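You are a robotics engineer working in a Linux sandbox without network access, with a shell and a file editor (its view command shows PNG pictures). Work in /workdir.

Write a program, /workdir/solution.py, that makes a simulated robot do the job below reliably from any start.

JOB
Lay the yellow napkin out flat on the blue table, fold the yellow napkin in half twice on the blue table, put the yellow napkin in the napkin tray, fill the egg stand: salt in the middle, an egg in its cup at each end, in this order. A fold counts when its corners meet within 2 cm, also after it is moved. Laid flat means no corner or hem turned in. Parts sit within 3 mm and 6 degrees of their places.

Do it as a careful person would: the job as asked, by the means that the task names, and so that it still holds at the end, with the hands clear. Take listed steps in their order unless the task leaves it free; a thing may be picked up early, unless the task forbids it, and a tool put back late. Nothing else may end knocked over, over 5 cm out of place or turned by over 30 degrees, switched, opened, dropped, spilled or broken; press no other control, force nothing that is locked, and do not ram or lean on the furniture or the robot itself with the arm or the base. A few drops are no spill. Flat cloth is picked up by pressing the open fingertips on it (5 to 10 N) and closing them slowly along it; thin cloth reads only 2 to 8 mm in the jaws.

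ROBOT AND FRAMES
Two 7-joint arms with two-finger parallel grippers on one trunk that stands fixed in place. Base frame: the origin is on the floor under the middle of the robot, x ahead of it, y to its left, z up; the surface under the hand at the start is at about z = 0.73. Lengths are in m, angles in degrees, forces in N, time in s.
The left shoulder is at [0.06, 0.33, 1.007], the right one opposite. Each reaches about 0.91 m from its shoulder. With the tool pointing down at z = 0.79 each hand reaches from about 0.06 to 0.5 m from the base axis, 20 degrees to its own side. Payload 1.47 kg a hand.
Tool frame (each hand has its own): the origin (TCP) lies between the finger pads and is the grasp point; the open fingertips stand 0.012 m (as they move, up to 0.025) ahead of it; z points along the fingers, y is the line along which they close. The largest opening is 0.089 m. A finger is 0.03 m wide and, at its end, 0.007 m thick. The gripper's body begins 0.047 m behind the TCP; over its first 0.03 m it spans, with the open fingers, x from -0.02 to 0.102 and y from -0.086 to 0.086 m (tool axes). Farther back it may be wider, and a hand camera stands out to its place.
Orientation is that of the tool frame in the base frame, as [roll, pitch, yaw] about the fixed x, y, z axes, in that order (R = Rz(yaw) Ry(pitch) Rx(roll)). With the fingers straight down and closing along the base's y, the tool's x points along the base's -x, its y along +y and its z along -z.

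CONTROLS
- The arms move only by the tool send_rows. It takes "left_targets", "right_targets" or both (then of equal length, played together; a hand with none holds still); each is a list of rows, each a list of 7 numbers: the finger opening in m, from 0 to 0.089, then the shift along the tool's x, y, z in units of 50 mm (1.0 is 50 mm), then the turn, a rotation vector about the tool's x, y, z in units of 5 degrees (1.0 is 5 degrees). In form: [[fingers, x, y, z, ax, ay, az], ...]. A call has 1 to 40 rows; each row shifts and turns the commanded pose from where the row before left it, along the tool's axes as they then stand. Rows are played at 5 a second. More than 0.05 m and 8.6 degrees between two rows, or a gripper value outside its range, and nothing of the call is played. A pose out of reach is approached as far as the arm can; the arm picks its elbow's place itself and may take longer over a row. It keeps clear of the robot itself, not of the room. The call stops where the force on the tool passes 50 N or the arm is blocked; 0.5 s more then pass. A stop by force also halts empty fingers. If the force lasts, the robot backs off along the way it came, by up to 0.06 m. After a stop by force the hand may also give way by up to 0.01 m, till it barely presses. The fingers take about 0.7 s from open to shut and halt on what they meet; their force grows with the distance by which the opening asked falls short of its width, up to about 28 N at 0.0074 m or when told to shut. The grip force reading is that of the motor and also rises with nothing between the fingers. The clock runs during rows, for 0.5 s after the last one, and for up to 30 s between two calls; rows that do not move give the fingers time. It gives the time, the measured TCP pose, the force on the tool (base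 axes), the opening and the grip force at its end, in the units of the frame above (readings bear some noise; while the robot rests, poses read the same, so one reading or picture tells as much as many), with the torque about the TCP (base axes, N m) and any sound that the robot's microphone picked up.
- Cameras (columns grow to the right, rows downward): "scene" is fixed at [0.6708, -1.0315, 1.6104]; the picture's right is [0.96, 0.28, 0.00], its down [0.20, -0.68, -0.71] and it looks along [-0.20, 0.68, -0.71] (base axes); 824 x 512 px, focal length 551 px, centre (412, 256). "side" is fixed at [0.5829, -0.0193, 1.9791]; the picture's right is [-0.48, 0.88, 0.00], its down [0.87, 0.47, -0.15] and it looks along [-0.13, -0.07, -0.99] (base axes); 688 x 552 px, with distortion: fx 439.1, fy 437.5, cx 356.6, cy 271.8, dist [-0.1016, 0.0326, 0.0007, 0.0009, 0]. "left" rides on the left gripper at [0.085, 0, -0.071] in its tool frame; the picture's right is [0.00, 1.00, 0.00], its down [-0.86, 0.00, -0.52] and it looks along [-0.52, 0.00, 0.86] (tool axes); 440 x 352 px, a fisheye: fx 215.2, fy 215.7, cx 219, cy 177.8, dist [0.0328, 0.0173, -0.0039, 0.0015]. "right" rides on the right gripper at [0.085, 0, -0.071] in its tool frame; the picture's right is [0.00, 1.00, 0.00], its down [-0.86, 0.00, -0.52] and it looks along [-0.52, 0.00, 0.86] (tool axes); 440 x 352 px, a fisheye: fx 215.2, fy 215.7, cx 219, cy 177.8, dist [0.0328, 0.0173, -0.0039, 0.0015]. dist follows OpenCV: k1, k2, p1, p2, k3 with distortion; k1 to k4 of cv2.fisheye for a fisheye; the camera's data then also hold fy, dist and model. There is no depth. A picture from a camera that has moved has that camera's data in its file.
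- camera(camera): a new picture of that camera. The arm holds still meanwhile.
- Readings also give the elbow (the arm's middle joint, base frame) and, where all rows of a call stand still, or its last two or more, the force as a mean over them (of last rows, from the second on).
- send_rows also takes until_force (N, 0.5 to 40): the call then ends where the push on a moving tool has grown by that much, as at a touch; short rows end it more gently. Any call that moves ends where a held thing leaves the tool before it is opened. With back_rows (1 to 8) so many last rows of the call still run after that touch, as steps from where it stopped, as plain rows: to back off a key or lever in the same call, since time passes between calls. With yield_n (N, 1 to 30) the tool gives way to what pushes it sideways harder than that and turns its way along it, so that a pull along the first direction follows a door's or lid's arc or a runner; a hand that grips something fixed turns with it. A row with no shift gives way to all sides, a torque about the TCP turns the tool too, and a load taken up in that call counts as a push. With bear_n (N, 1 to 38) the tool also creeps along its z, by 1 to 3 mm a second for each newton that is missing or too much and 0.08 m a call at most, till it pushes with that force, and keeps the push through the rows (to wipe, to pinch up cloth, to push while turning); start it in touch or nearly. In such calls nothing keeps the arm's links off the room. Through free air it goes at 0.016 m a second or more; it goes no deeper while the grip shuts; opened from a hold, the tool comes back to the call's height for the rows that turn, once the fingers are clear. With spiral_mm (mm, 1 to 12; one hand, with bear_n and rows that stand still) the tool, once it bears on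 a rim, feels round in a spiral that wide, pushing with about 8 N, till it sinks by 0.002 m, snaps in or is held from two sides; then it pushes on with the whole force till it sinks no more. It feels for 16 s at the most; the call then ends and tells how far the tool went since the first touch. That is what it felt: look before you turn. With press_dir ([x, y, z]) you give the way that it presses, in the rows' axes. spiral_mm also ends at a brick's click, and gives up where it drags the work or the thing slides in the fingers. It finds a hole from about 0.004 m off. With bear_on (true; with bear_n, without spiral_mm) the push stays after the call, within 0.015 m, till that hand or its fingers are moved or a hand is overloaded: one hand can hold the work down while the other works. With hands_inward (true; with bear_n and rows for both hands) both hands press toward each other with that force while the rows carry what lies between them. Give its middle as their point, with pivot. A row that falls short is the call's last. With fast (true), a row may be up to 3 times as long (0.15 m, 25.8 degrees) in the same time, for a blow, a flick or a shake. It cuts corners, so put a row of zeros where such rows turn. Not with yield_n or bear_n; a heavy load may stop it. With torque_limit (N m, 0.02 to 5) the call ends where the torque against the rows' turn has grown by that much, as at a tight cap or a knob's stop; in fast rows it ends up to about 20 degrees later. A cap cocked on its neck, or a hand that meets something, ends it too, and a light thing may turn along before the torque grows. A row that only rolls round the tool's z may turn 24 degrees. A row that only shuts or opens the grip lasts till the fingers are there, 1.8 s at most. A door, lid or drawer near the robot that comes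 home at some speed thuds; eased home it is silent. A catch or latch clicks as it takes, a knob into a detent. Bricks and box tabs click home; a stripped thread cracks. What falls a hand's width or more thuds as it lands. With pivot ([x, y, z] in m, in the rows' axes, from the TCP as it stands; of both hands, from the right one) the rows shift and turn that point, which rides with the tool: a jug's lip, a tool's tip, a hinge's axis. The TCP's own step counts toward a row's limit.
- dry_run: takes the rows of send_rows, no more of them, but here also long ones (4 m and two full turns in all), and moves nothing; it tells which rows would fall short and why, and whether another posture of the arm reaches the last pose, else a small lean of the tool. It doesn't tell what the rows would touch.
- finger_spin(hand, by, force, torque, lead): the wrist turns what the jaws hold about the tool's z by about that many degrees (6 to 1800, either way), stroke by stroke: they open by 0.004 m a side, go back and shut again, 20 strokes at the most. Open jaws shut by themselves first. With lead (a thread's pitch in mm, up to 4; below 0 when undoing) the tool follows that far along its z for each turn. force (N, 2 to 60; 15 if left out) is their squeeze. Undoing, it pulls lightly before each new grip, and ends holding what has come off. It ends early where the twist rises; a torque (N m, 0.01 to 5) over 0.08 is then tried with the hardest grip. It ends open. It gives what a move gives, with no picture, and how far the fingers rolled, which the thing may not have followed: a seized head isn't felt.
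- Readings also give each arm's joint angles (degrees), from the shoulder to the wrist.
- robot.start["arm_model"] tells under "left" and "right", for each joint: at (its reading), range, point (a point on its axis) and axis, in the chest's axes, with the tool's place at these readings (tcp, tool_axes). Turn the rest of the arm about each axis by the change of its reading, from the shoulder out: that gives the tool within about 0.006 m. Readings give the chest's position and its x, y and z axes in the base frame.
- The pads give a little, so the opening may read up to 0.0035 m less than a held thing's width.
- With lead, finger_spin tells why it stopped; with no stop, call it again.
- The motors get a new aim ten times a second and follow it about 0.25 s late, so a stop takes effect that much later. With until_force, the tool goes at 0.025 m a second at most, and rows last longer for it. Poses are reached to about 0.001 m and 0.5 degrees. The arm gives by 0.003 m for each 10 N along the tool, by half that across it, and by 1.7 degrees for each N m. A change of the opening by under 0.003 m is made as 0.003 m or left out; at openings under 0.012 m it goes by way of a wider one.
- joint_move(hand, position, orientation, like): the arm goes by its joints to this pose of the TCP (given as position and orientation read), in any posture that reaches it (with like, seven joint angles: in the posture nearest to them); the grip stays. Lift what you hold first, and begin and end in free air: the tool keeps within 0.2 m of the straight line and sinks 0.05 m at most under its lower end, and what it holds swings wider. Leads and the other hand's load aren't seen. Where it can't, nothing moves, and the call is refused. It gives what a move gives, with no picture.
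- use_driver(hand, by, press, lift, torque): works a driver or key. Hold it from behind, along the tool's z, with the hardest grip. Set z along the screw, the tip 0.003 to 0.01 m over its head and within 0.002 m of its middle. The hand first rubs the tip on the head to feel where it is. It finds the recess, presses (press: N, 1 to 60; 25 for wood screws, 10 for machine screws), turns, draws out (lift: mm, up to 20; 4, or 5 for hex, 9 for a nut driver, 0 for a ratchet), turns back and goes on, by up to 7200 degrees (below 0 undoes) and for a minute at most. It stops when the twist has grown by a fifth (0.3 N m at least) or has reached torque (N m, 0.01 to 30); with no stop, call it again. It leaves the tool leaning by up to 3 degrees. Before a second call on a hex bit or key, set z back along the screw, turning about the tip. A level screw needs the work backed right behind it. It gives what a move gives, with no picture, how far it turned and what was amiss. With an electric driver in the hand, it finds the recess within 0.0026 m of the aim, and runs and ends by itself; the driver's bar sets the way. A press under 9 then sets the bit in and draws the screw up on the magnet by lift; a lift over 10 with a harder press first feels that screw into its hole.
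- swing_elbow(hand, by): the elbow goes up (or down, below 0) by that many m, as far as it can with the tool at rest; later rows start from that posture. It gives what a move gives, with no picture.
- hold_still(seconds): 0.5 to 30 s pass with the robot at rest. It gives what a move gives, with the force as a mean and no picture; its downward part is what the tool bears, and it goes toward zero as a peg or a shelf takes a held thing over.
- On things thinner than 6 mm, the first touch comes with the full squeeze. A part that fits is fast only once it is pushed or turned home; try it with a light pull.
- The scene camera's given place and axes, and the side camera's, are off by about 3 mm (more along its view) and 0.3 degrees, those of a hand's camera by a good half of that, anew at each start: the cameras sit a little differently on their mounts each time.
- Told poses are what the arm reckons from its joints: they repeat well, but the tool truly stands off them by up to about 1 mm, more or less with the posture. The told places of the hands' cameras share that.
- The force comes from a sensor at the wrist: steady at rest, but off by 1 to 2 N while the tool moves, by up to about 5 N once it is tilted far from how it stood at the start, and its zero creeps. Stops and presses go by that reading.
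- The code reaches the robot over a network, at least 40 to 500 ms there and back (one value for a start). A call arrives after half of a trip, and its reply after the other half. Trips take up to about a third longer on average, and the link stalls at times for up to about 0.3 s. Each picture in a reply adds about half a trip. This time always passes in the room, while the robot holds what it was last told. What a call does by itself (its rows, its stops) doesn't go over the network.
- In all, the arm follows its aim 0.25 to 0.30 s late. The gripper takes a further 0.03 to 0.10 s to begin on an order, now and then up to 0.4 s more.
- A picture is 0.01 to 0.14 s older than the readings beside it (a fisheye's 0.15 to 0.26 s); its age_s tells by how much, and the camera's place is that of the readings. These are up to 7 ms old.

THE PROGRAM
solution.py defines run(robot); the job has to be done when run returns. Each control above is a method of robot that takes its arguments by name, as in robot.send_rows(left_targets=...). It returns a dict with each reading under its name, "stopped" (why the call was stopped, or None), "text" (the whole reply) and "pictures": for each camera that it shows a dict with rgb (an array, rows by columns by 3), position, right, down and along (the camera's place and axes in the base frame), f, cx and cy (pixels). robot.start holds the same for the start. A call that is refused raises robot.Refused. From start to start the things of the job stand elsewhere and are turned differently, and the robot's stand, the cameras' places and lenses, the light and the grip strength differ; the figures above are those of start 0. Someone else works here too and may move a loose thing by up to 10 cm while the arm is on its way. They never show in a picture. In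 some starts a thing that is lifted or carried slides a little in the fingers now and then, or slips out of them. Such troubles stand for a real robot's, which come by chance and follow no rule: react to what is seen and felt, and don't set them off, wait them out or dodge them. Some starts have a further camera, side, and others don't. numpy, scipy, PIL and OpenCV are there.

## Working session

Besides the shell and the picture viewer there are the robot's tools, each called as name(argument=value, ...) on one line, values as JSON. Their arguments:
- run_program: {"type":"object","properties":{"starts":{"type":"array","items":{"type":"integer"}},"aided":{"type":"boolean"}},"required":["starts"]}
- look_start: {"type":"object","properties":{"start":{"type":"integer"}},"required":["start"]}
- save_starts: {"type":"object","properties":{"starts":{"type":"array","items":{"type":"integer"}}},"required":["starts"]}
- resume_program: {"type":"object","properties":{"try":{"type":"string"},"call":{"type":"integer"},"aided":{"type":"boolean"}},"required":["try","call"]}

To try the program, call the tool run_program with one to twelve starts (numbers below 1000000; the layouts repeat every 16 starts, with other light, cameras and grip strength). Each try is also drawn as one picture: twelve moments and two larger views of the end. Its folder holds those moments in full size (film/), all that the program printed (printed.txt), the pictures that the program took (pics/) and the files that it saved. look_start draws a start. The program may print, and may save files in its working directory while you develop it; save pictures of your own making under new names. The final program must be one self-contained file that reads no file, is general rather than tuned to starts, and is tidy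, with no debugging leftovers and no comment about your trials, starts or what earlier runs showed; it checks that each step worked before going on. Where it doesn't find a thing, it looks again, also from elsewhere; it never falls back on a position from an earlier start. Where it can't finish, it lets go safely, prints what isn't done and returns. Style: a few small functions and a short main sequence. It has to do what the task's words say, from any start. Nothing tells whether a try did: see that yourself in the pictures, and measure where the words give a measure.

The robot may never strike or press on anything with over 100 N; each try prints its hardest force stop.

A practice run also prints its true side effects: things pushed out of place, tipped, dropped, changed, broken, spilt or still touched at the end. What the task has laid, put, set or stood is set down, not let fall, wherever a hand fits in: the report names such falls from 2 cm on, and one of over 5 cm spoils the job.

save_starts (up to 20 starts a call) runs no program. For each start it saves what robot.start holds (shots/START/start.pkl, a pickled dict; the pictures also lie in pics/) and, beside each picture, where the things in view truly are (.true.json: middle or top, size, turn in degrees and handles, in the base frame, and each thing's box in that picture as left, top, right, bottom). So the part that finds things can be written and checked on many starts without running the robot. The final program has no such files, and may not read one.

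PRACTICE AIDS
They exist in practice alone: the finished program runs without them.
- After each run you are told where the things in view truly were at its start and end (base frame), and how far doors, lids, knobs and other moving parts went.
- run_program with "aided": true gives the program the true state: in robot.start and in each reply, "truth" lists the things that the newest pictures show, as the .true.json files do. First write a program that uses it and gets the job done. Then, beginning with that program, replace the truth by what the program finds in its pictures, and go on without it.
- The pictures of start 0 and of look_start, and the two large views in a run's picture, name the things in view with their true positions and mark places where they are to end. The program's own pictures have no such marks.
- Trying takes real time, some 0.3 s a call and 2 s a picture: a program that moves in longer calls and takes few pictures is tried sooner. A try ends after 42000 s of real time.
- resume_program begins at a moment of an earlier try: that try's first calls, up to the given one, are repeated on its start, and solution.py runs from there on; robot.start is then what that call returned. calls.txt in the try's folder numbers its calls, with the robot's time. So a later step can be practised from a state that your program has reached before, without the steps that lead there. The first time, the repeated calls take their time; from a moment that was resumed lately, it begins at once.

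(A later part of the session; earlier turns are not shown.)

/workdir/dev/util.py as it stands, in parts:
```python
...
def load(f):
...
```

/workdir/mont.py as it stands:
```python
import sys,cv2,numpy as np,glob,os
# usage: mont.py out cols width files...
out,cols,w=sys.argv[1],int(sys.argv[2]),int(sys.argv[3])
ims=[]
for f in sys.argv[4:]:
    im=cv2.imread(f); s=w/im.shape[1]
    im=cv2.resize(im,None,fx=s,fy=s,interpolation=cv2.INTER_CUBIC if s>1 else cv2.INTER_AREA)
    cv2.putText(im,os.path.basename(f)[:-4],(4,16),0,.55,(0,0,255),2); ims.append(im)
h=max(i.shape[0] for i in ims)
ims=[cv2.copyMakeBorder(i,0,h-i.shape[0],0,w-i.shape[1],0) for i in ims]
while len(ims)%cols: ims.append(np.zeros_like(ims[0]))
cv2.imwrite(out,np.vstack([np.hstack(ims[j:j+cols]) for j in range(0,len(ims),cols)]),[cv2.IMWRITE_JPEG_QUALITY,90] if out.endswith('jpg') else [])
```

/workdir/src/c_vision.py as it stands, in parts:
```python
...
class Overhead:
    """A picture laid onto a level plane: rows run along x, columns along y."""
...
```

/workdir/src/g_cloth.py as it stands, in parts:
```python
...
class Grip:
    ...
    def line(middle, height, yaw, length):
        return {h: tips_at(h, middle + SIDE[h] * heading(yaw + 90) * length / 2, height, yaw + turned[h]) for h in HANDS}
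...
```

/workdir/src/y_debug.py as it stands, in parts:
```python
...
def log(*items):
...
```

```bash
cd /workdir && f(){ grep -vE "STOP stopped.*as much as|^left_|it sank" runs/008_start$1/log.txt | sed 's/stopped in row [0-9]* (left hand): the force on the tool changed by as much as was asked/touch/; s/time: .*//' | cut -c1-150; }; echo == 21; f 21 | head -24; for s in 1 17; do echo == $s; f $s | tail -17; done; grep -c "left the tool" runs/008_*/log.txt; for s in 0 2 12 13; do f $s | grep -E "put egg|SEAT egg"; done
```

```text
== 21
  11.0 seen 1 cup [0.3518, 0.1025] 0.730  8 0.966 err [-0.2, 0.5]
  12.5 seen 2 cup [0.3515, 0.1017] 0.730  10 0.876 err [-0.5, -0.3]
  18.4 picked cup 0.052 21.300 [0.0001, -0.0003, 0.0087]
  24.1 put cup touch [0.0, 0.0003, -0.0007] [0.0, 0.1, 0.3] 0.052
  33.7 seen 3 salt [0.4886, 0.0509] 0.730  3 0.922 err [-1.4, -2.1]
  35.3 seen 4 salt [0.489, 0.0508] 0.730  2 0.718 err [-1.0, -2.2]
  41.4 picked salt 0.031 21.000 [0.0001, 0.0004, 0.0073]
  42.9 STOP stopped in row 5 (left hand): the held thing left the tool
  53.0 seen 5 salt [0.5026, 0.0403] 0.730  8 0.868 err [-15.4, -7.7]
  54.6 seen 6 salt [0.5018, 0.0281] 0.730  6 0.880 err [-16.2, -19.9]
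  56.4 seen 7 salt [0.4984, 0.0608] 0.730  -2 0.868 err [-19.6, 12.8]
  58.4 seen 8 salt [0.5007, 0.0414] 0.730  0 0.867 err [-17.3, -6.6]
  59.9 seen 9 salt [0.5016, 0.0286] 0.730  8 0.874 err [-16.4, -19.4]
  66.7 seen 10 salt [0.5012, 0.0408] 0.730  5 0.872 err [-16.8, -7.2]
  68.1 seen 11 salt [0.5017, 0.0282] 0.730  7 0.885 err [-16.3, -19.8]
  70.0 seen 12 salt [0.5014, 0.0357] 0.730  9 0.865 err [-16.6, -12.3]
  71.5 seen 13 salt [0.502, 0.0267] 0.730  8 0.875 err [-16.0, -21.3]
  73.3 seen 14 salt [0.501, 0.0359] 0.730  4 0.870 err [-17.0, -12.1]
  74.9 seen 15 salt [0.5016, 0.0274] 0.730  10 0.872 err [-16.4, -20.6]
  81.8 seen 16 salt [0.5015, 0.041] 0.730  4 0.868 err [-16.5, -7.0]
  83.2 seen 17 salt [0.502, 0.0288] 0.730  5 0.882 err [-16.0, -19.2]
  85.1 seen 18 salt [0.501, 0.0362] 0.730  6 0.868 err [-17.0, -11.8]
  86.6 seen 19 salt [0.5017, 0.027] 0.730  8 0.874 err [-16.3, -21.0]
  88.5 seen 20 salt [0.4988, 0.0601] 0.730  -4 0.869 err [-19.2, 12.1]
== 1
 201.4 seen 24 egg [0.3887, 0.286] 0.730  -1 0.712 err [5.7, -6.0]
 209.7 picked egg 0.044 13.800 [-0.0002, -0.0002, 0.008]
 213.7 seen 25 stand [0.6633, 0.1631] 0.730  90 0.303 err [0.3, 1.1]
 219.9 put egg touch [-0.0001, 0.0, 0.019] [0.0, -0.3, 0.6] 0.044
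 223.7 seen 26 egg [0.6685, 0.224] 0.763  0 0.953 err [5.5, -4.0]
 223.7 SEAT egg 2 0.006 cup[0,64]z0.741t0 egg[0,66]z0.778t84 cup[0,-64]z0.741t0 egg[1,-64]z0.765t0 shaker[0,0]z0.741t0
 229.8 seen 27 egg [0.6679, 0.2281] 0.763  4 0.921 err [4.9, 0.1]
 231.6 seen 28 egg [0.6681, 0.2288] 0.763  1 0.894 err [5.1, 0.8]
 238.2 picked egg 0.052 27.100 [0.0009, -0.0001, 0.0074]
 240.6 SEAT egg 2 inf cup[2,63]z0.741t0 egg[0,65]z0.773t79 cup[-1,-65]z0.741t0 egg[0,-65]z0.765t0 shaker[0,-1]z0.741t0
 246.2 seen 29 egg [0.6622, 0.2389] 0.763  -1 0.915 err [-2.8, 10.9]
 248.0 seen 30 egg [0.6709, 0.2277] 0.763  0 0.902 err [5.9, -0.3]
 250.3 seen 31 egg [0.6699, 0.2274] 0.763  -8 0.924 err [4.9, -0.6]
 252.1 seen 32 egg [0.6703, 0.2285] 0.763  4 0.886 err [5.3, 0.5]
 259.4 picked egg 0.052 27.100 [-0.0005, 0.0001, 0.0074]
 261.7 SEAT egg 2 inf cup[3,63]z0.741t0 egg[1,66]z0.771t78 cup[-3,-65]z0.741t0 egg[-2,-64]z0.765t0 shaker[0,0]z0.741t0
 263.9     fill_stand(arms, table)     ~~~~~~~~~~^^^^^^^^^^^^^   File "solution.py", line 673, in fill_stand     raise Failed(f'the {kind} is not in i
== 17
 176.6 SEAT egg 2 0.006 cup[0,64]z0.741t0 egg[-1,65]z0.775t86 cup[0,-65]z0.741t0 egg[0,-66]z0.765t0 shaker[0,0]z0.741t0
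 181.9 seen 27 egg [0.6598, 0.2465] 0.763  0 0.919 err [-4.2, 11.5]
 183.2 seen 28 egg [0.66, 0.2466] 0.763  -1 0.895 err [-4.0, 11.6]
 190.4 picked egg 0.043 11.500 [-0.0, -0.0005, 0.0071]
 194.2 seen 29 stand [0.6628, 0.1698] 0.730  91 0.311 err [-0.2, -0.2]
 201.1 put egg touch [-0.0003, 0.0005, 0.0009] [-0.2, 0.2, -0.2] 0.043
 204.3 seen 30 egg [0.6601, 0.2406] 0.763  0 0.972 err [-3.9, 6.6]
 204.3 SEAT egg 2 0.007 cup[-1,65]z0.741t0 egg[1,64]z0.769t104 cup[1,-64]z0.741t0 egg[2,-66]z0.765t0 shaker[-1,0]z0.741t0
 209.4 seen 31 egg [0.6609, 0.2409] 0.763  6 0.964 err [-3.1, 6.9]
 210.7 seen 32 egg [0.6613, 0.2414] 0.763  5 0.938 err [-2.7, 7.4]
 217.0 picked egg 0.052 27.300 [-0.0011, 0.0005, 0.0064]
 219.1 SEAT egg 2 inf cup[-3,65]z0.741t0 egg[-1,64]z0.769t104 cup[1,-64]z0.741t0 egg[2,-66]z0.765t0 shaker[-1,0]z0.741t0
 223.9 seen 33 egg [0.6585, 0.2415] 0.763  5 0.961 err [-3.5, 7.5]
 225.2 seen 34 egg [0.6591, 0.2408] 0.763  1 0.938 err [-2.9, 6.8]
 230.8 picked egg 0.052 28.500 [-0.0001, 0.0, 0.0075]
 233.5 SEAT egg 2 inf cup[-3,64]z0.741t0 egg[-2,63]z0.769t104 cup[2,-65]z0.741t0 egg[2,-67]z0.765t0 shaker[-1,-1]z0.741t0
 236.3     fill_stand(arms, table)     ~~~~~~~~~~^^^^^^^^^^^^^   File "solution.py", line 673, in fill_stand     raise Failed(f'the {kind} is not in i
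runs/008_start0/log.txt:0
runs/008_start1/log.txt:0
runs/008_start12/log.txt:0
runs/008_start13/log.txt:0
runs/008_start17/log.txt:0
runs/008_start2/log.txt:0
runs/008_start21/log.txt:1
runs/008_start3/log.txt:0
runs/008_start4/log.txt:1
runs/008_start5/log.txt:0
runs/008_start6/log.txt:0
runs/008_start9/log.txt:0
 218.9 put egg touch [0.0005, 0.0002, 0.006] [0.0, -0.2, 0.3] 0.040
 222.9 SEAT egg 1 0.001 cup[-1,-64]z0.741t0 cup[1,63]z0.741t0 egg[-1,-64]z0.765t0 shaker[0,0]z0.741t0
 248.6 put egg touch [0.0007, -0.0005, 0.006] [0.1, 0.1, 0.3] 0.041
 252.6 SEAT egg 2 0.000 cup[-1,-64]z0.741t0 egg[0,63]z0.765t0 cup[1,63]z0.741t0 egg[-1,-64]z0.765t0 shaker[0,0]z0.741t0
  26.1 put egg touch [0.0001, -0.0012, -0.0002] [-0.2, 0.1, 0.1] 0.040
 261.0 put egg touch [0.0004, 0.0002, 0.0073] [-0.4, 0.3, 0.2] 0.040
 264.4 SEAT egg 1 0.001 cup[-1,63]z0.741t0 cup[0,-65]z0.741t0 egg[-1,-65]z0.765t0 shaker[0,-1]z0.741t0
 286.9 put egg touch [-0.0007, -0.0002, 0.0062] [-0.2, 0.4, 0.1] 0.042
 290.3 SEAT egg 2 0.000 cup[-1,63]z0.741t0 egg[-1,63]z0.765t0 cup[0,-65]z0.741t0 egg[-1,-65]z0.765t0 shaker[0,-1]z0.741t0
 161.5 put egg touch [-0.0004, 0.0009, 0.0047] [0.5, 0.1, 0.1] 0.041
 164.9 SEAT egg 1 0.001 cup[1,63]z0.741t0 egg[-2,-64]z0.765t0 cup[-2,-63]z0.741t0 shaker[0,-1]z0.741t0
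 187.7 put egg touch [-0.0003, 0.0005, 0.0051] [-0.1, -0.2, 0.3] 0.040
 191.2 SEAT egg 2 0.000 cup[1,63]z0.741t0 egg[-2,-64]z0.765t0 cup[-2,-63]z0.741t0 egg[0,62]z0.765t0 shaker[0,-1]z0.741t0
  29.6 put egg touch [0.0005, -0.0003, -0.0003] [0.2, 0.0, 0.2] 0.040
 406.8 put egg touch [-0.0002, 0.0012, 0.006] [-0.5, 0.2, 1.0] 0.040
 410.9 SEAT egg 1 0.000 cup[-2,65]z0.741t0 cup[0,-63]z0.741t0 egg[0,-65]z0.765t0 shaker[0,0]z0.741t0
 435.5 put egg touch [0.0007, 0.0004, 0.0063] [-0.2, 0.4, 0.7] 0.040
 440.1 SEAT egg 2 0.001 cup[-1,65]z0.741t0 egg[-1,63]z0.765t1 cup[0,-63]z0.741t0 egg[0,-65]z0.765t0 shaker[0,0]z0.741t0
```

```bash
cd /workdir && python3 mont.py v/m.jpg 8 240 runs/008_start1/thing_{17,18,19,20,21,22,23,24}.png runs/008_start17/thing_{17,18,19,20,21,22,23,24}.png runs/008_start0/thing_{07,08,09,10,11,12,13,14}.png runs/008_start4/thing_{07,08,09,10,13,14,15,16}.png runs/008_start21/thing_{03,04,05,06,07,08,09,10}.png
```

```text
(no output)
```

View /workdir/v/m.jpg

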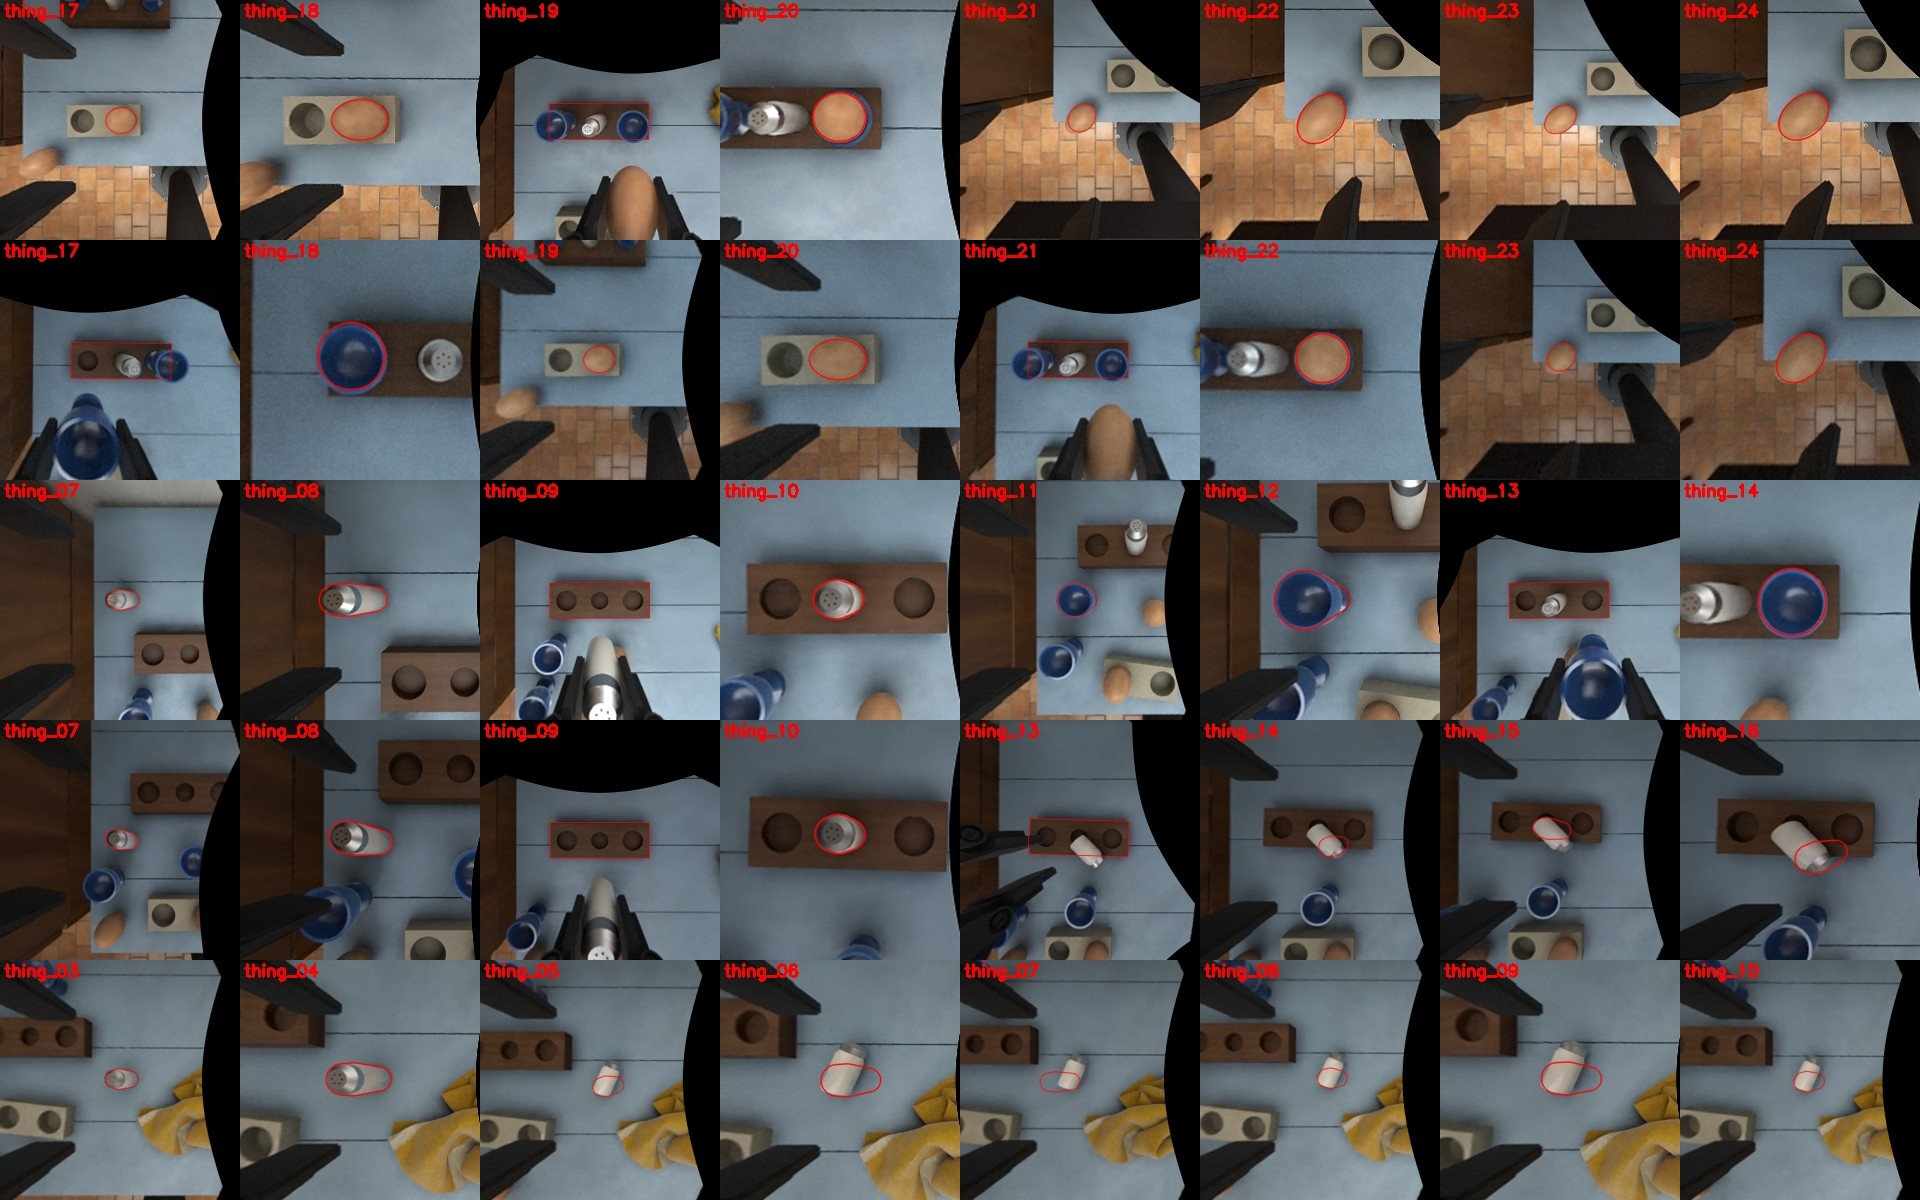

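```bash
cd /workdir
python3 - <<'E'
import sys,glob; sys.path[:0]=['/workdir','/workdir/dev']
import numpy as np,cv2,util,solution as S
def crop(run,k,xy,z,half=.05,cell=.00025):
    f=sorted(glob.glob(f'runs/008_start{run}/pics/*_left.png'))[k]; pic=util.load(f)
    v=S.Overhead(pic,xy,half,z,cell)
    im=np.ascontiguousarray(cv2.remap(pic['rgb'],v.uv,None,cv2.INTER_CUBIC)[::-1,::-1])
    cv2.putText(im,f'{run}/{k}',(4,16),0,.6,(255,0,0),1)
    for i in range(0,400,40): cv2.line(im,(i,392),(i,399),(255,255,0))
    return im
def find(run,n):
    # index of the left picture that belongs to 'seen n'
    t=[l for l in open(f'runs/008_start{run}/log.txt') if f' seen {n} ' in l][0]
    xy=eval(t[t.index('['):t.index(']')+1]); T=float(t.split()[0])
    import json
    fs=sorted(glob.glob(f'runs/008_start{run}/pics/*_left.json'))
    calls={int(l.split()[0].strip('.:')):l for l in open(f'runs/008_start{run}/calls.txt') if l.split()[0].strip('.:').isdigit()}
    return fs,calls,T,xy
fs,calls,T,xy=find(4,16); print(list(calls.values())[:3], T, json.load(open(fs[3])) if (json:=__import__('json')) else 0)
E
```

```text
['1 1.8 s send_rows\n', '2 2.0 s camera\n', '3 4.5 s send_rows\n'] 147.3 {'position': [0.4769, -0.1195, 0.9458], 'right': [-1.0, -0.0023, 0.0025], 'down': [-0.0007, 0.8556, 0.5176], 'along': [-0.0034, 0.5176, -0.8556], 'f': 215.2, 'cx': 219.0, 'cy': 177.8, 'fy': 215.7, 'dist': [0.0328, 0.0173, -0.0039, 0.0015], 'model': 'fisheye', 'age_s': 0.187}
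```

```bash
cd /workdir; ls; wc -l src/*.py
```

```text
bak
build.sh
dev
exp
mont.py
pics
plot_layouts.py
runs
shots
solution.py
src
start0
v
   40 src/a_head.py
  109 src/b_arms.py
   97 src/c_vision.py
  166 src/d_things.py
  261 src/e_place.py
  107 src/f_napkin.py
  230 src/g_cloth.py
   83 src/y_debug.py
   13 src/z_main.py
 1106 total
```

```bash
cd /workdir; cat src/a_head.py src/b_arms.py src/c_vision.py
```

```text
"""Lays out, folds and stows the napkin, then fills the egg stand."""
import itertools

import cv2
import numpy as np
from scipy import ndimage, optimize
from scipy.spatial.transform import Rotation

HANDS = ('left', 'right')
SIDE = {'left': 1, 'right': -1}
TABLE = 0.73
OPEN = 0.089
TIPS = 0.026            # from the TCP to the tips of nearly shut fingers
CLOTH = 0.33            # the napkin's side
UP = np.array([0.0, 0.0, 1.0])


class Failed(Exception):
    """A step that cannot be finished."""


def unit(v):
    return np.asarray(v, float) / max(np.linalg.norm(v), 1e-9)


def heading(degrees):
    return np.array([np.cos(np.radians(degrees)), np.sin(np.radians(degrees))])


def bearing(v):
    return np.degrees(np.arctan2(v[1], v[0]))


def at(xy, z):
    return np.array([xy[0], xy[1], z])


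def turn(axis, degrees):
    return Rotation.from_rotvec(unit(axis) * np.radians(degrees)).as_matrix()


# ---------------------------------------------------------------- arms

def down(yaw):
    """Fingers down; at yaw 0 they close along y and the camera is on the robot's side."""
    return turn(UP, yaw) @ np.diag([-1.0, 1.0, -1.0])


def wrist_yaw(hand, yaw):
    """The yaw with the same closing line that this wrist takes with ease."""
    return SIDE[hand] * ((SIDE[hand] * yaw - 125) % 180 + 125)


def from_shoulder(hand, p):
    return np.asarray(p) - [0.06, 0.33 * SIDE[hand], 1.007]


def in_reach(hand, p, axes):
    v = from_shoulder(hand, p) - 0.247 * axes[:, 2]
    along = v @ axes[:, 2]
    return np.hypot(along, np.linalg.norm(v - along * axes[:, 2]) - 0.076) < 0.622


def reaching(hand, p, yaw):
    """Fingers down, leaning outward no more than the reach demands."""
    v = from_shoulder(hand, p)
    for lean in range(0, 80, 2):
        axes = turn([v[1], -v[0], 0], lean) @ down(yaw)
        if in_reach(hand, p, axes):
            break
    return axes


def pack(hand, p, axes, opening):
    """A pose as numbers to interpolate: position, lean (a rotation vector), the wrist's yaw, opening."""
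    axis = np.cross(-UP, axes[:, 2])
    lean = unit(axis) * np.arctan2(np.linalg.norm(axis), -axes[2, 2])
    yaw = bearing(-(Rotation.from_rotvec(-lean).as_matrix() @ axes)[:, 0])
    return np.r_[p, lean, np.radians(SIDE[hand] * ((SIDE[hand] * yaw + 20) % 360 - 20)), opening]


class Arms:
    """Moves the hands along straight lines in the base frame and keeps the last readings."""

    def __init__(self, robot):
        self.robot = robot
        self.state = dict(robot.start)
        self.grip = {h: min(OPEN, self.state[h + '_width']) for h in HANDS}
        self.lens_offset = {h: np.zeros(3) for h in HANDS}
        self.hue = {}

    def position(self, hand):
        return np.array(self.state[hand + '_position'], float)

    def axes(self, hand):
        return Rotation.from_euler('xyz', self.state[hand + '_orientation'], degrees=True).as_matrix()

    def width(self, hand):
        return self.state[hand + '_width']

    def picture(self, hand):
        self.state.update(self.robot.camera(camera=hand))
        pic = self.state['pictures'][hand]
        return dict(pic, position=pic['position'] + self.axes(hand) @ self.lens_offset[hand],
                    hue=self.hue.setdefault(hand, table_hue(pic)))

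    def rows(self, legs, step, swing):
        now = {h: (self.position(h), self.axes(h), self.grip[h]) for h in HANDS if any(h in leg for leg in legs)}
        rows = {h: [] for h in now}
        for leg in legs:
            goal = {h: tuple(old if new is None else new for old, new in
                             itertools.zip_longest(now[h], leg.get(h, ()))) for h in now}
            ends = {h: (pack(h, *now[h]), pack(h, *goal[h])) for h in now}
            count = max([leg.get('rows', 1)] + [int(np.ceil(max(
                np.linalg.norm((b - a)[:3]) / leg.get('step', step),
                np.degrees(np.hypot(np.linalg.norm((b - a)[3:6]) * 1.3, (b - a)[6] * 1.05)) / swing))) for a, b in ends.values()])
            for h, (a, b) in ends.items():
                for v in np.linspace(a, b, count + 1)[1:]:
                    p, axes = v[:3], Rotation.from_rotvec(v[3:6]).as_matrix() @ down(np.degrees(v[6]))
                    last_p, last_axes, _ = now[h]
                    twist = Rotation.from_matrix(last_axes.T @ axes).as_rotvec(degrees=True)
                    rows[h].append(np.r_[np.clip(v[7], 0, OPEN), last_axes.T @ (p - last_p) / 0.05, twist / 5].tolist())
                    now[h] = (p, axes, v[7])
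        return rows, {h: pose[0] for h, pose in now.items()}

    def move(self, *legs, step=0.048, **options):
        """Each leg maps hands to (position, axes, opening); None keeps a value. Returns what cut the move short."""
        rows, goals = self.rows(legs, step, 22 if options.get('fast') else 8)
        for i in range(0, len(next(iter(rows.values()))), 40):
            part = {h: r[i:i + 40] for h, r in rows.items()}
            self.state.update(self.robot.send_rows(**{h + '_targets': r for h, r in part.items()}, **options))
            if self.state['stopped']:
                log('STOP', self.state['stopped'])
                return self.state['stopped']
            self.grip.update({h: r[-1][0] for h, r in part.items()})
        if any(np.linalg.norm(self.position(h) - goal) > 0.015 for h, goal in goals.items()):
            log('SHORT', {h: np.round(self.position(h) - goal, 3).tolist() for h, goal in goals.items()}, repr([l for l in self.state['text'].split('\n') if 'short' in l]))
            return 'out of reach'

    def travel(self, *legs):
        """A quick move through free air that comes to rest after each leg."""
        return self.move(*(part for leg in legs for part in (leg, {})), {}, step=0.09, fast=True)

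    def can(self, *legs):
        rows, _ = self.rows(legs, 0.09, 22)
        text = self.robot.dry_run(**{h + '_targets': r[:40] for h, r in rows.items()})['text']
        if 'fall short' in text:
            log('CANNOT', text)
        return 'fall short' not in text

# ---------------------------------------------------------------- pictures

def project(pic, points):
    """Pixel (column, row) of base-frame points in a hand camera's fisheye picture."""
    v = np.asarray(points, float) - pic['position']
    x, y, z = v @ pic['right'], v @ pic['down'], v @ pic['along']
    r = np.maximum(np.hypot(x, y), 1e-9)
    angle = np.arctan2(r, z)
    scale = angle * np.polyval([*pic['dist'][::-1], 1], angle ** 2) / r
    return np.stack([pic['cx'] + pic['f'] * scale * x, pic['cy'] + pic['fy'] * scale * y], -1) - 0.5


def log_colours(pic):
    r, g, b = np.log(cv2.GaussianBlur(pic['rgb'].astype(np.float32), (0, 0), 0.6) + 4).transpose(2, 0, 1)
    return np.dstack([r - g, g - b, g])


def table_hue(pic):
    """Redness and yellowness of the table, the bluest wide surface in a picture from well above it."""
    upper = log_colours(pic)[:210, 60:380].reshape(-1, 3)
    upper = upper[upper[:, 2] > np.log(55), :2]
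    return np.median(upper[upper.sum(1) < np.percentile(upper.sum(1), 10) + 0.15], 0)


def tints(pic):
    """Per pixel, against the table's blue: redness, yellowness and brightness (log ratios)."""
    colours = log_colours(pic)
    upper = colours[:210, 60:380].reshape(-1, 3)
    off = np.abs(upper[:, :2] - pic['hue']).sum(1) + (upper[:, 2] < np.log(55))
    return colours - np.r_[pic['hue'], np.median(upper[off <= max(0.08, np.percentile(off, 3)), 2])].astype(np.float32)


class Overhead:
    """A picture laid onto a level plane: rows run along x, columns along y."""

    def __init__(self, pic, centre, half, z=TABLE, cell=0.001):
        self.cell, self.origin, self.z, self.lens = cell, np.asarray(centre[:2]) - half, z, pic['position']
        count = np.round(2 * np.broadcast_to(half, 2) / cell).astype(int)
        self.xy = self.origin + cell * np.moveaxis(np.indices(count), 0, -1)
        self.uv = project(pic, np.dstack([self.xy, np.full(count, z)])).astype(np.float32)
        self.red, self.yellow, self.light = cv2.remap(tints(pic), self.uv, None, cv2.INTER_LINEAR,
                                                      borderValue=(0, 0, -9)).transpose(2, 0, 1)

    def sample(self, image, xy):
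        return ndimage.map_coordinates(image, np.moveaxis((xy - self.origin) / self.cell, -1, 0), order=1)

    def silhouette(self, points):
        """The polygon, counterclockwise, that a convex body covers in this view."""
        rays = points - self.lens
        flat = (self.lens + rays * (self.z - self.lens[2]) / rays[:, 2:])[:, :2]
        return flat[cv2.convexHull(flat.astype(np.float32), returnPoints=False)[:, 0]]

    def covered(self, polygon, margin=0.0):
        mask = np.zeros(self.red.shape, np.uint8)
        cv2.fillPoly(mask, [np.round((polygon - self.origin) / self.cell).astype(np.int32)[:, ::-1]], 1)
        return morph(mask, cv2.MORPH_DILATE, round(margin / self.cell))


def disc(radius):
    return cv2.getStructuringElement(cv2.MORPH_ELLIPSE, (2 * radius + 1,) * 2)


def morph(mask, operation, radius):
    return cv2.morphologyEx(mask.astype(np.uint8), operation, disc(radius)) > 0


def napkin_mask(view):
    yellow = morph((view.yellow > 0.42) & (view.yellow > 1.6 * view.red) & (view.light > -1.2), cv2.MORPH_OPEN, 2)
    wood = morph((view.red > 0.33) & (view.yellow < 1.35 * view.red), cv2.MORPH_OPEN, 4)
    pale = (view.red + view.yellow > 0.25) & (view.light > -0.7) & ~morph(wood, cv2.MORPH_DILATE, 3)
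    rim = view.red + view.yellow > 0.45 * cv2.dilate(view.red + view.yellow, disc(3))
    mask = morph(yellow | (pale & rim & morph(yellow, cv2.MORPH_DILATE, 16)), cv2.MORPH_CLOSE, 2)
    labels, count = ndimage.label(morph(mask, cv2.MORPH_OPEN, 1))
    if count == 0:
        return mask
    return ndimage.binary_fill_holes(labels == 1 + np.argmax(ndimage.sum(yellow, labels, range(1, count + 1))))


def trace(view, mask):
    """The mask's outline in the base frame, counterclockwise, a point every millimetre."""
    ring = max(cv2.findContours(mask.astype(np.uint8), cv2.RETR_EXTERNAL, cv2.CHAIN_APPROX_NONE)[0], key=len)
    ring = ndimage.gaussian_filter1d(view.origin + view.cell * ring[:, 0, ::-1], 1.2, axis=0, mode='wrap')
    ring = ring if cv2.contourArea(ring.astype(np.float32), True) > 0 else ring[::-1]
    return resample(ring)


def resample(polygon, count=None):
    """Evenly spaced points round a polygon: so many, or one every millimetre."""
    closed = np.r_[polygon, polygon[:1]]
    way = np.r_[0, np.cumsum(np.linalg.norm(np.diff(closed, axis=0), axis=1))]
    stops = np.linspace(0, way[-1], count or max(3, round(way[-1] / 0.001)), endpoint=False)
    return np.stack([np.interp(stops, way, closed[:, k]) for k in (0, 1)], 1)


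def cross(a, b):
    return a[..., 0] * b[..., 1] - a[..., 1] * b[..., 0]
```

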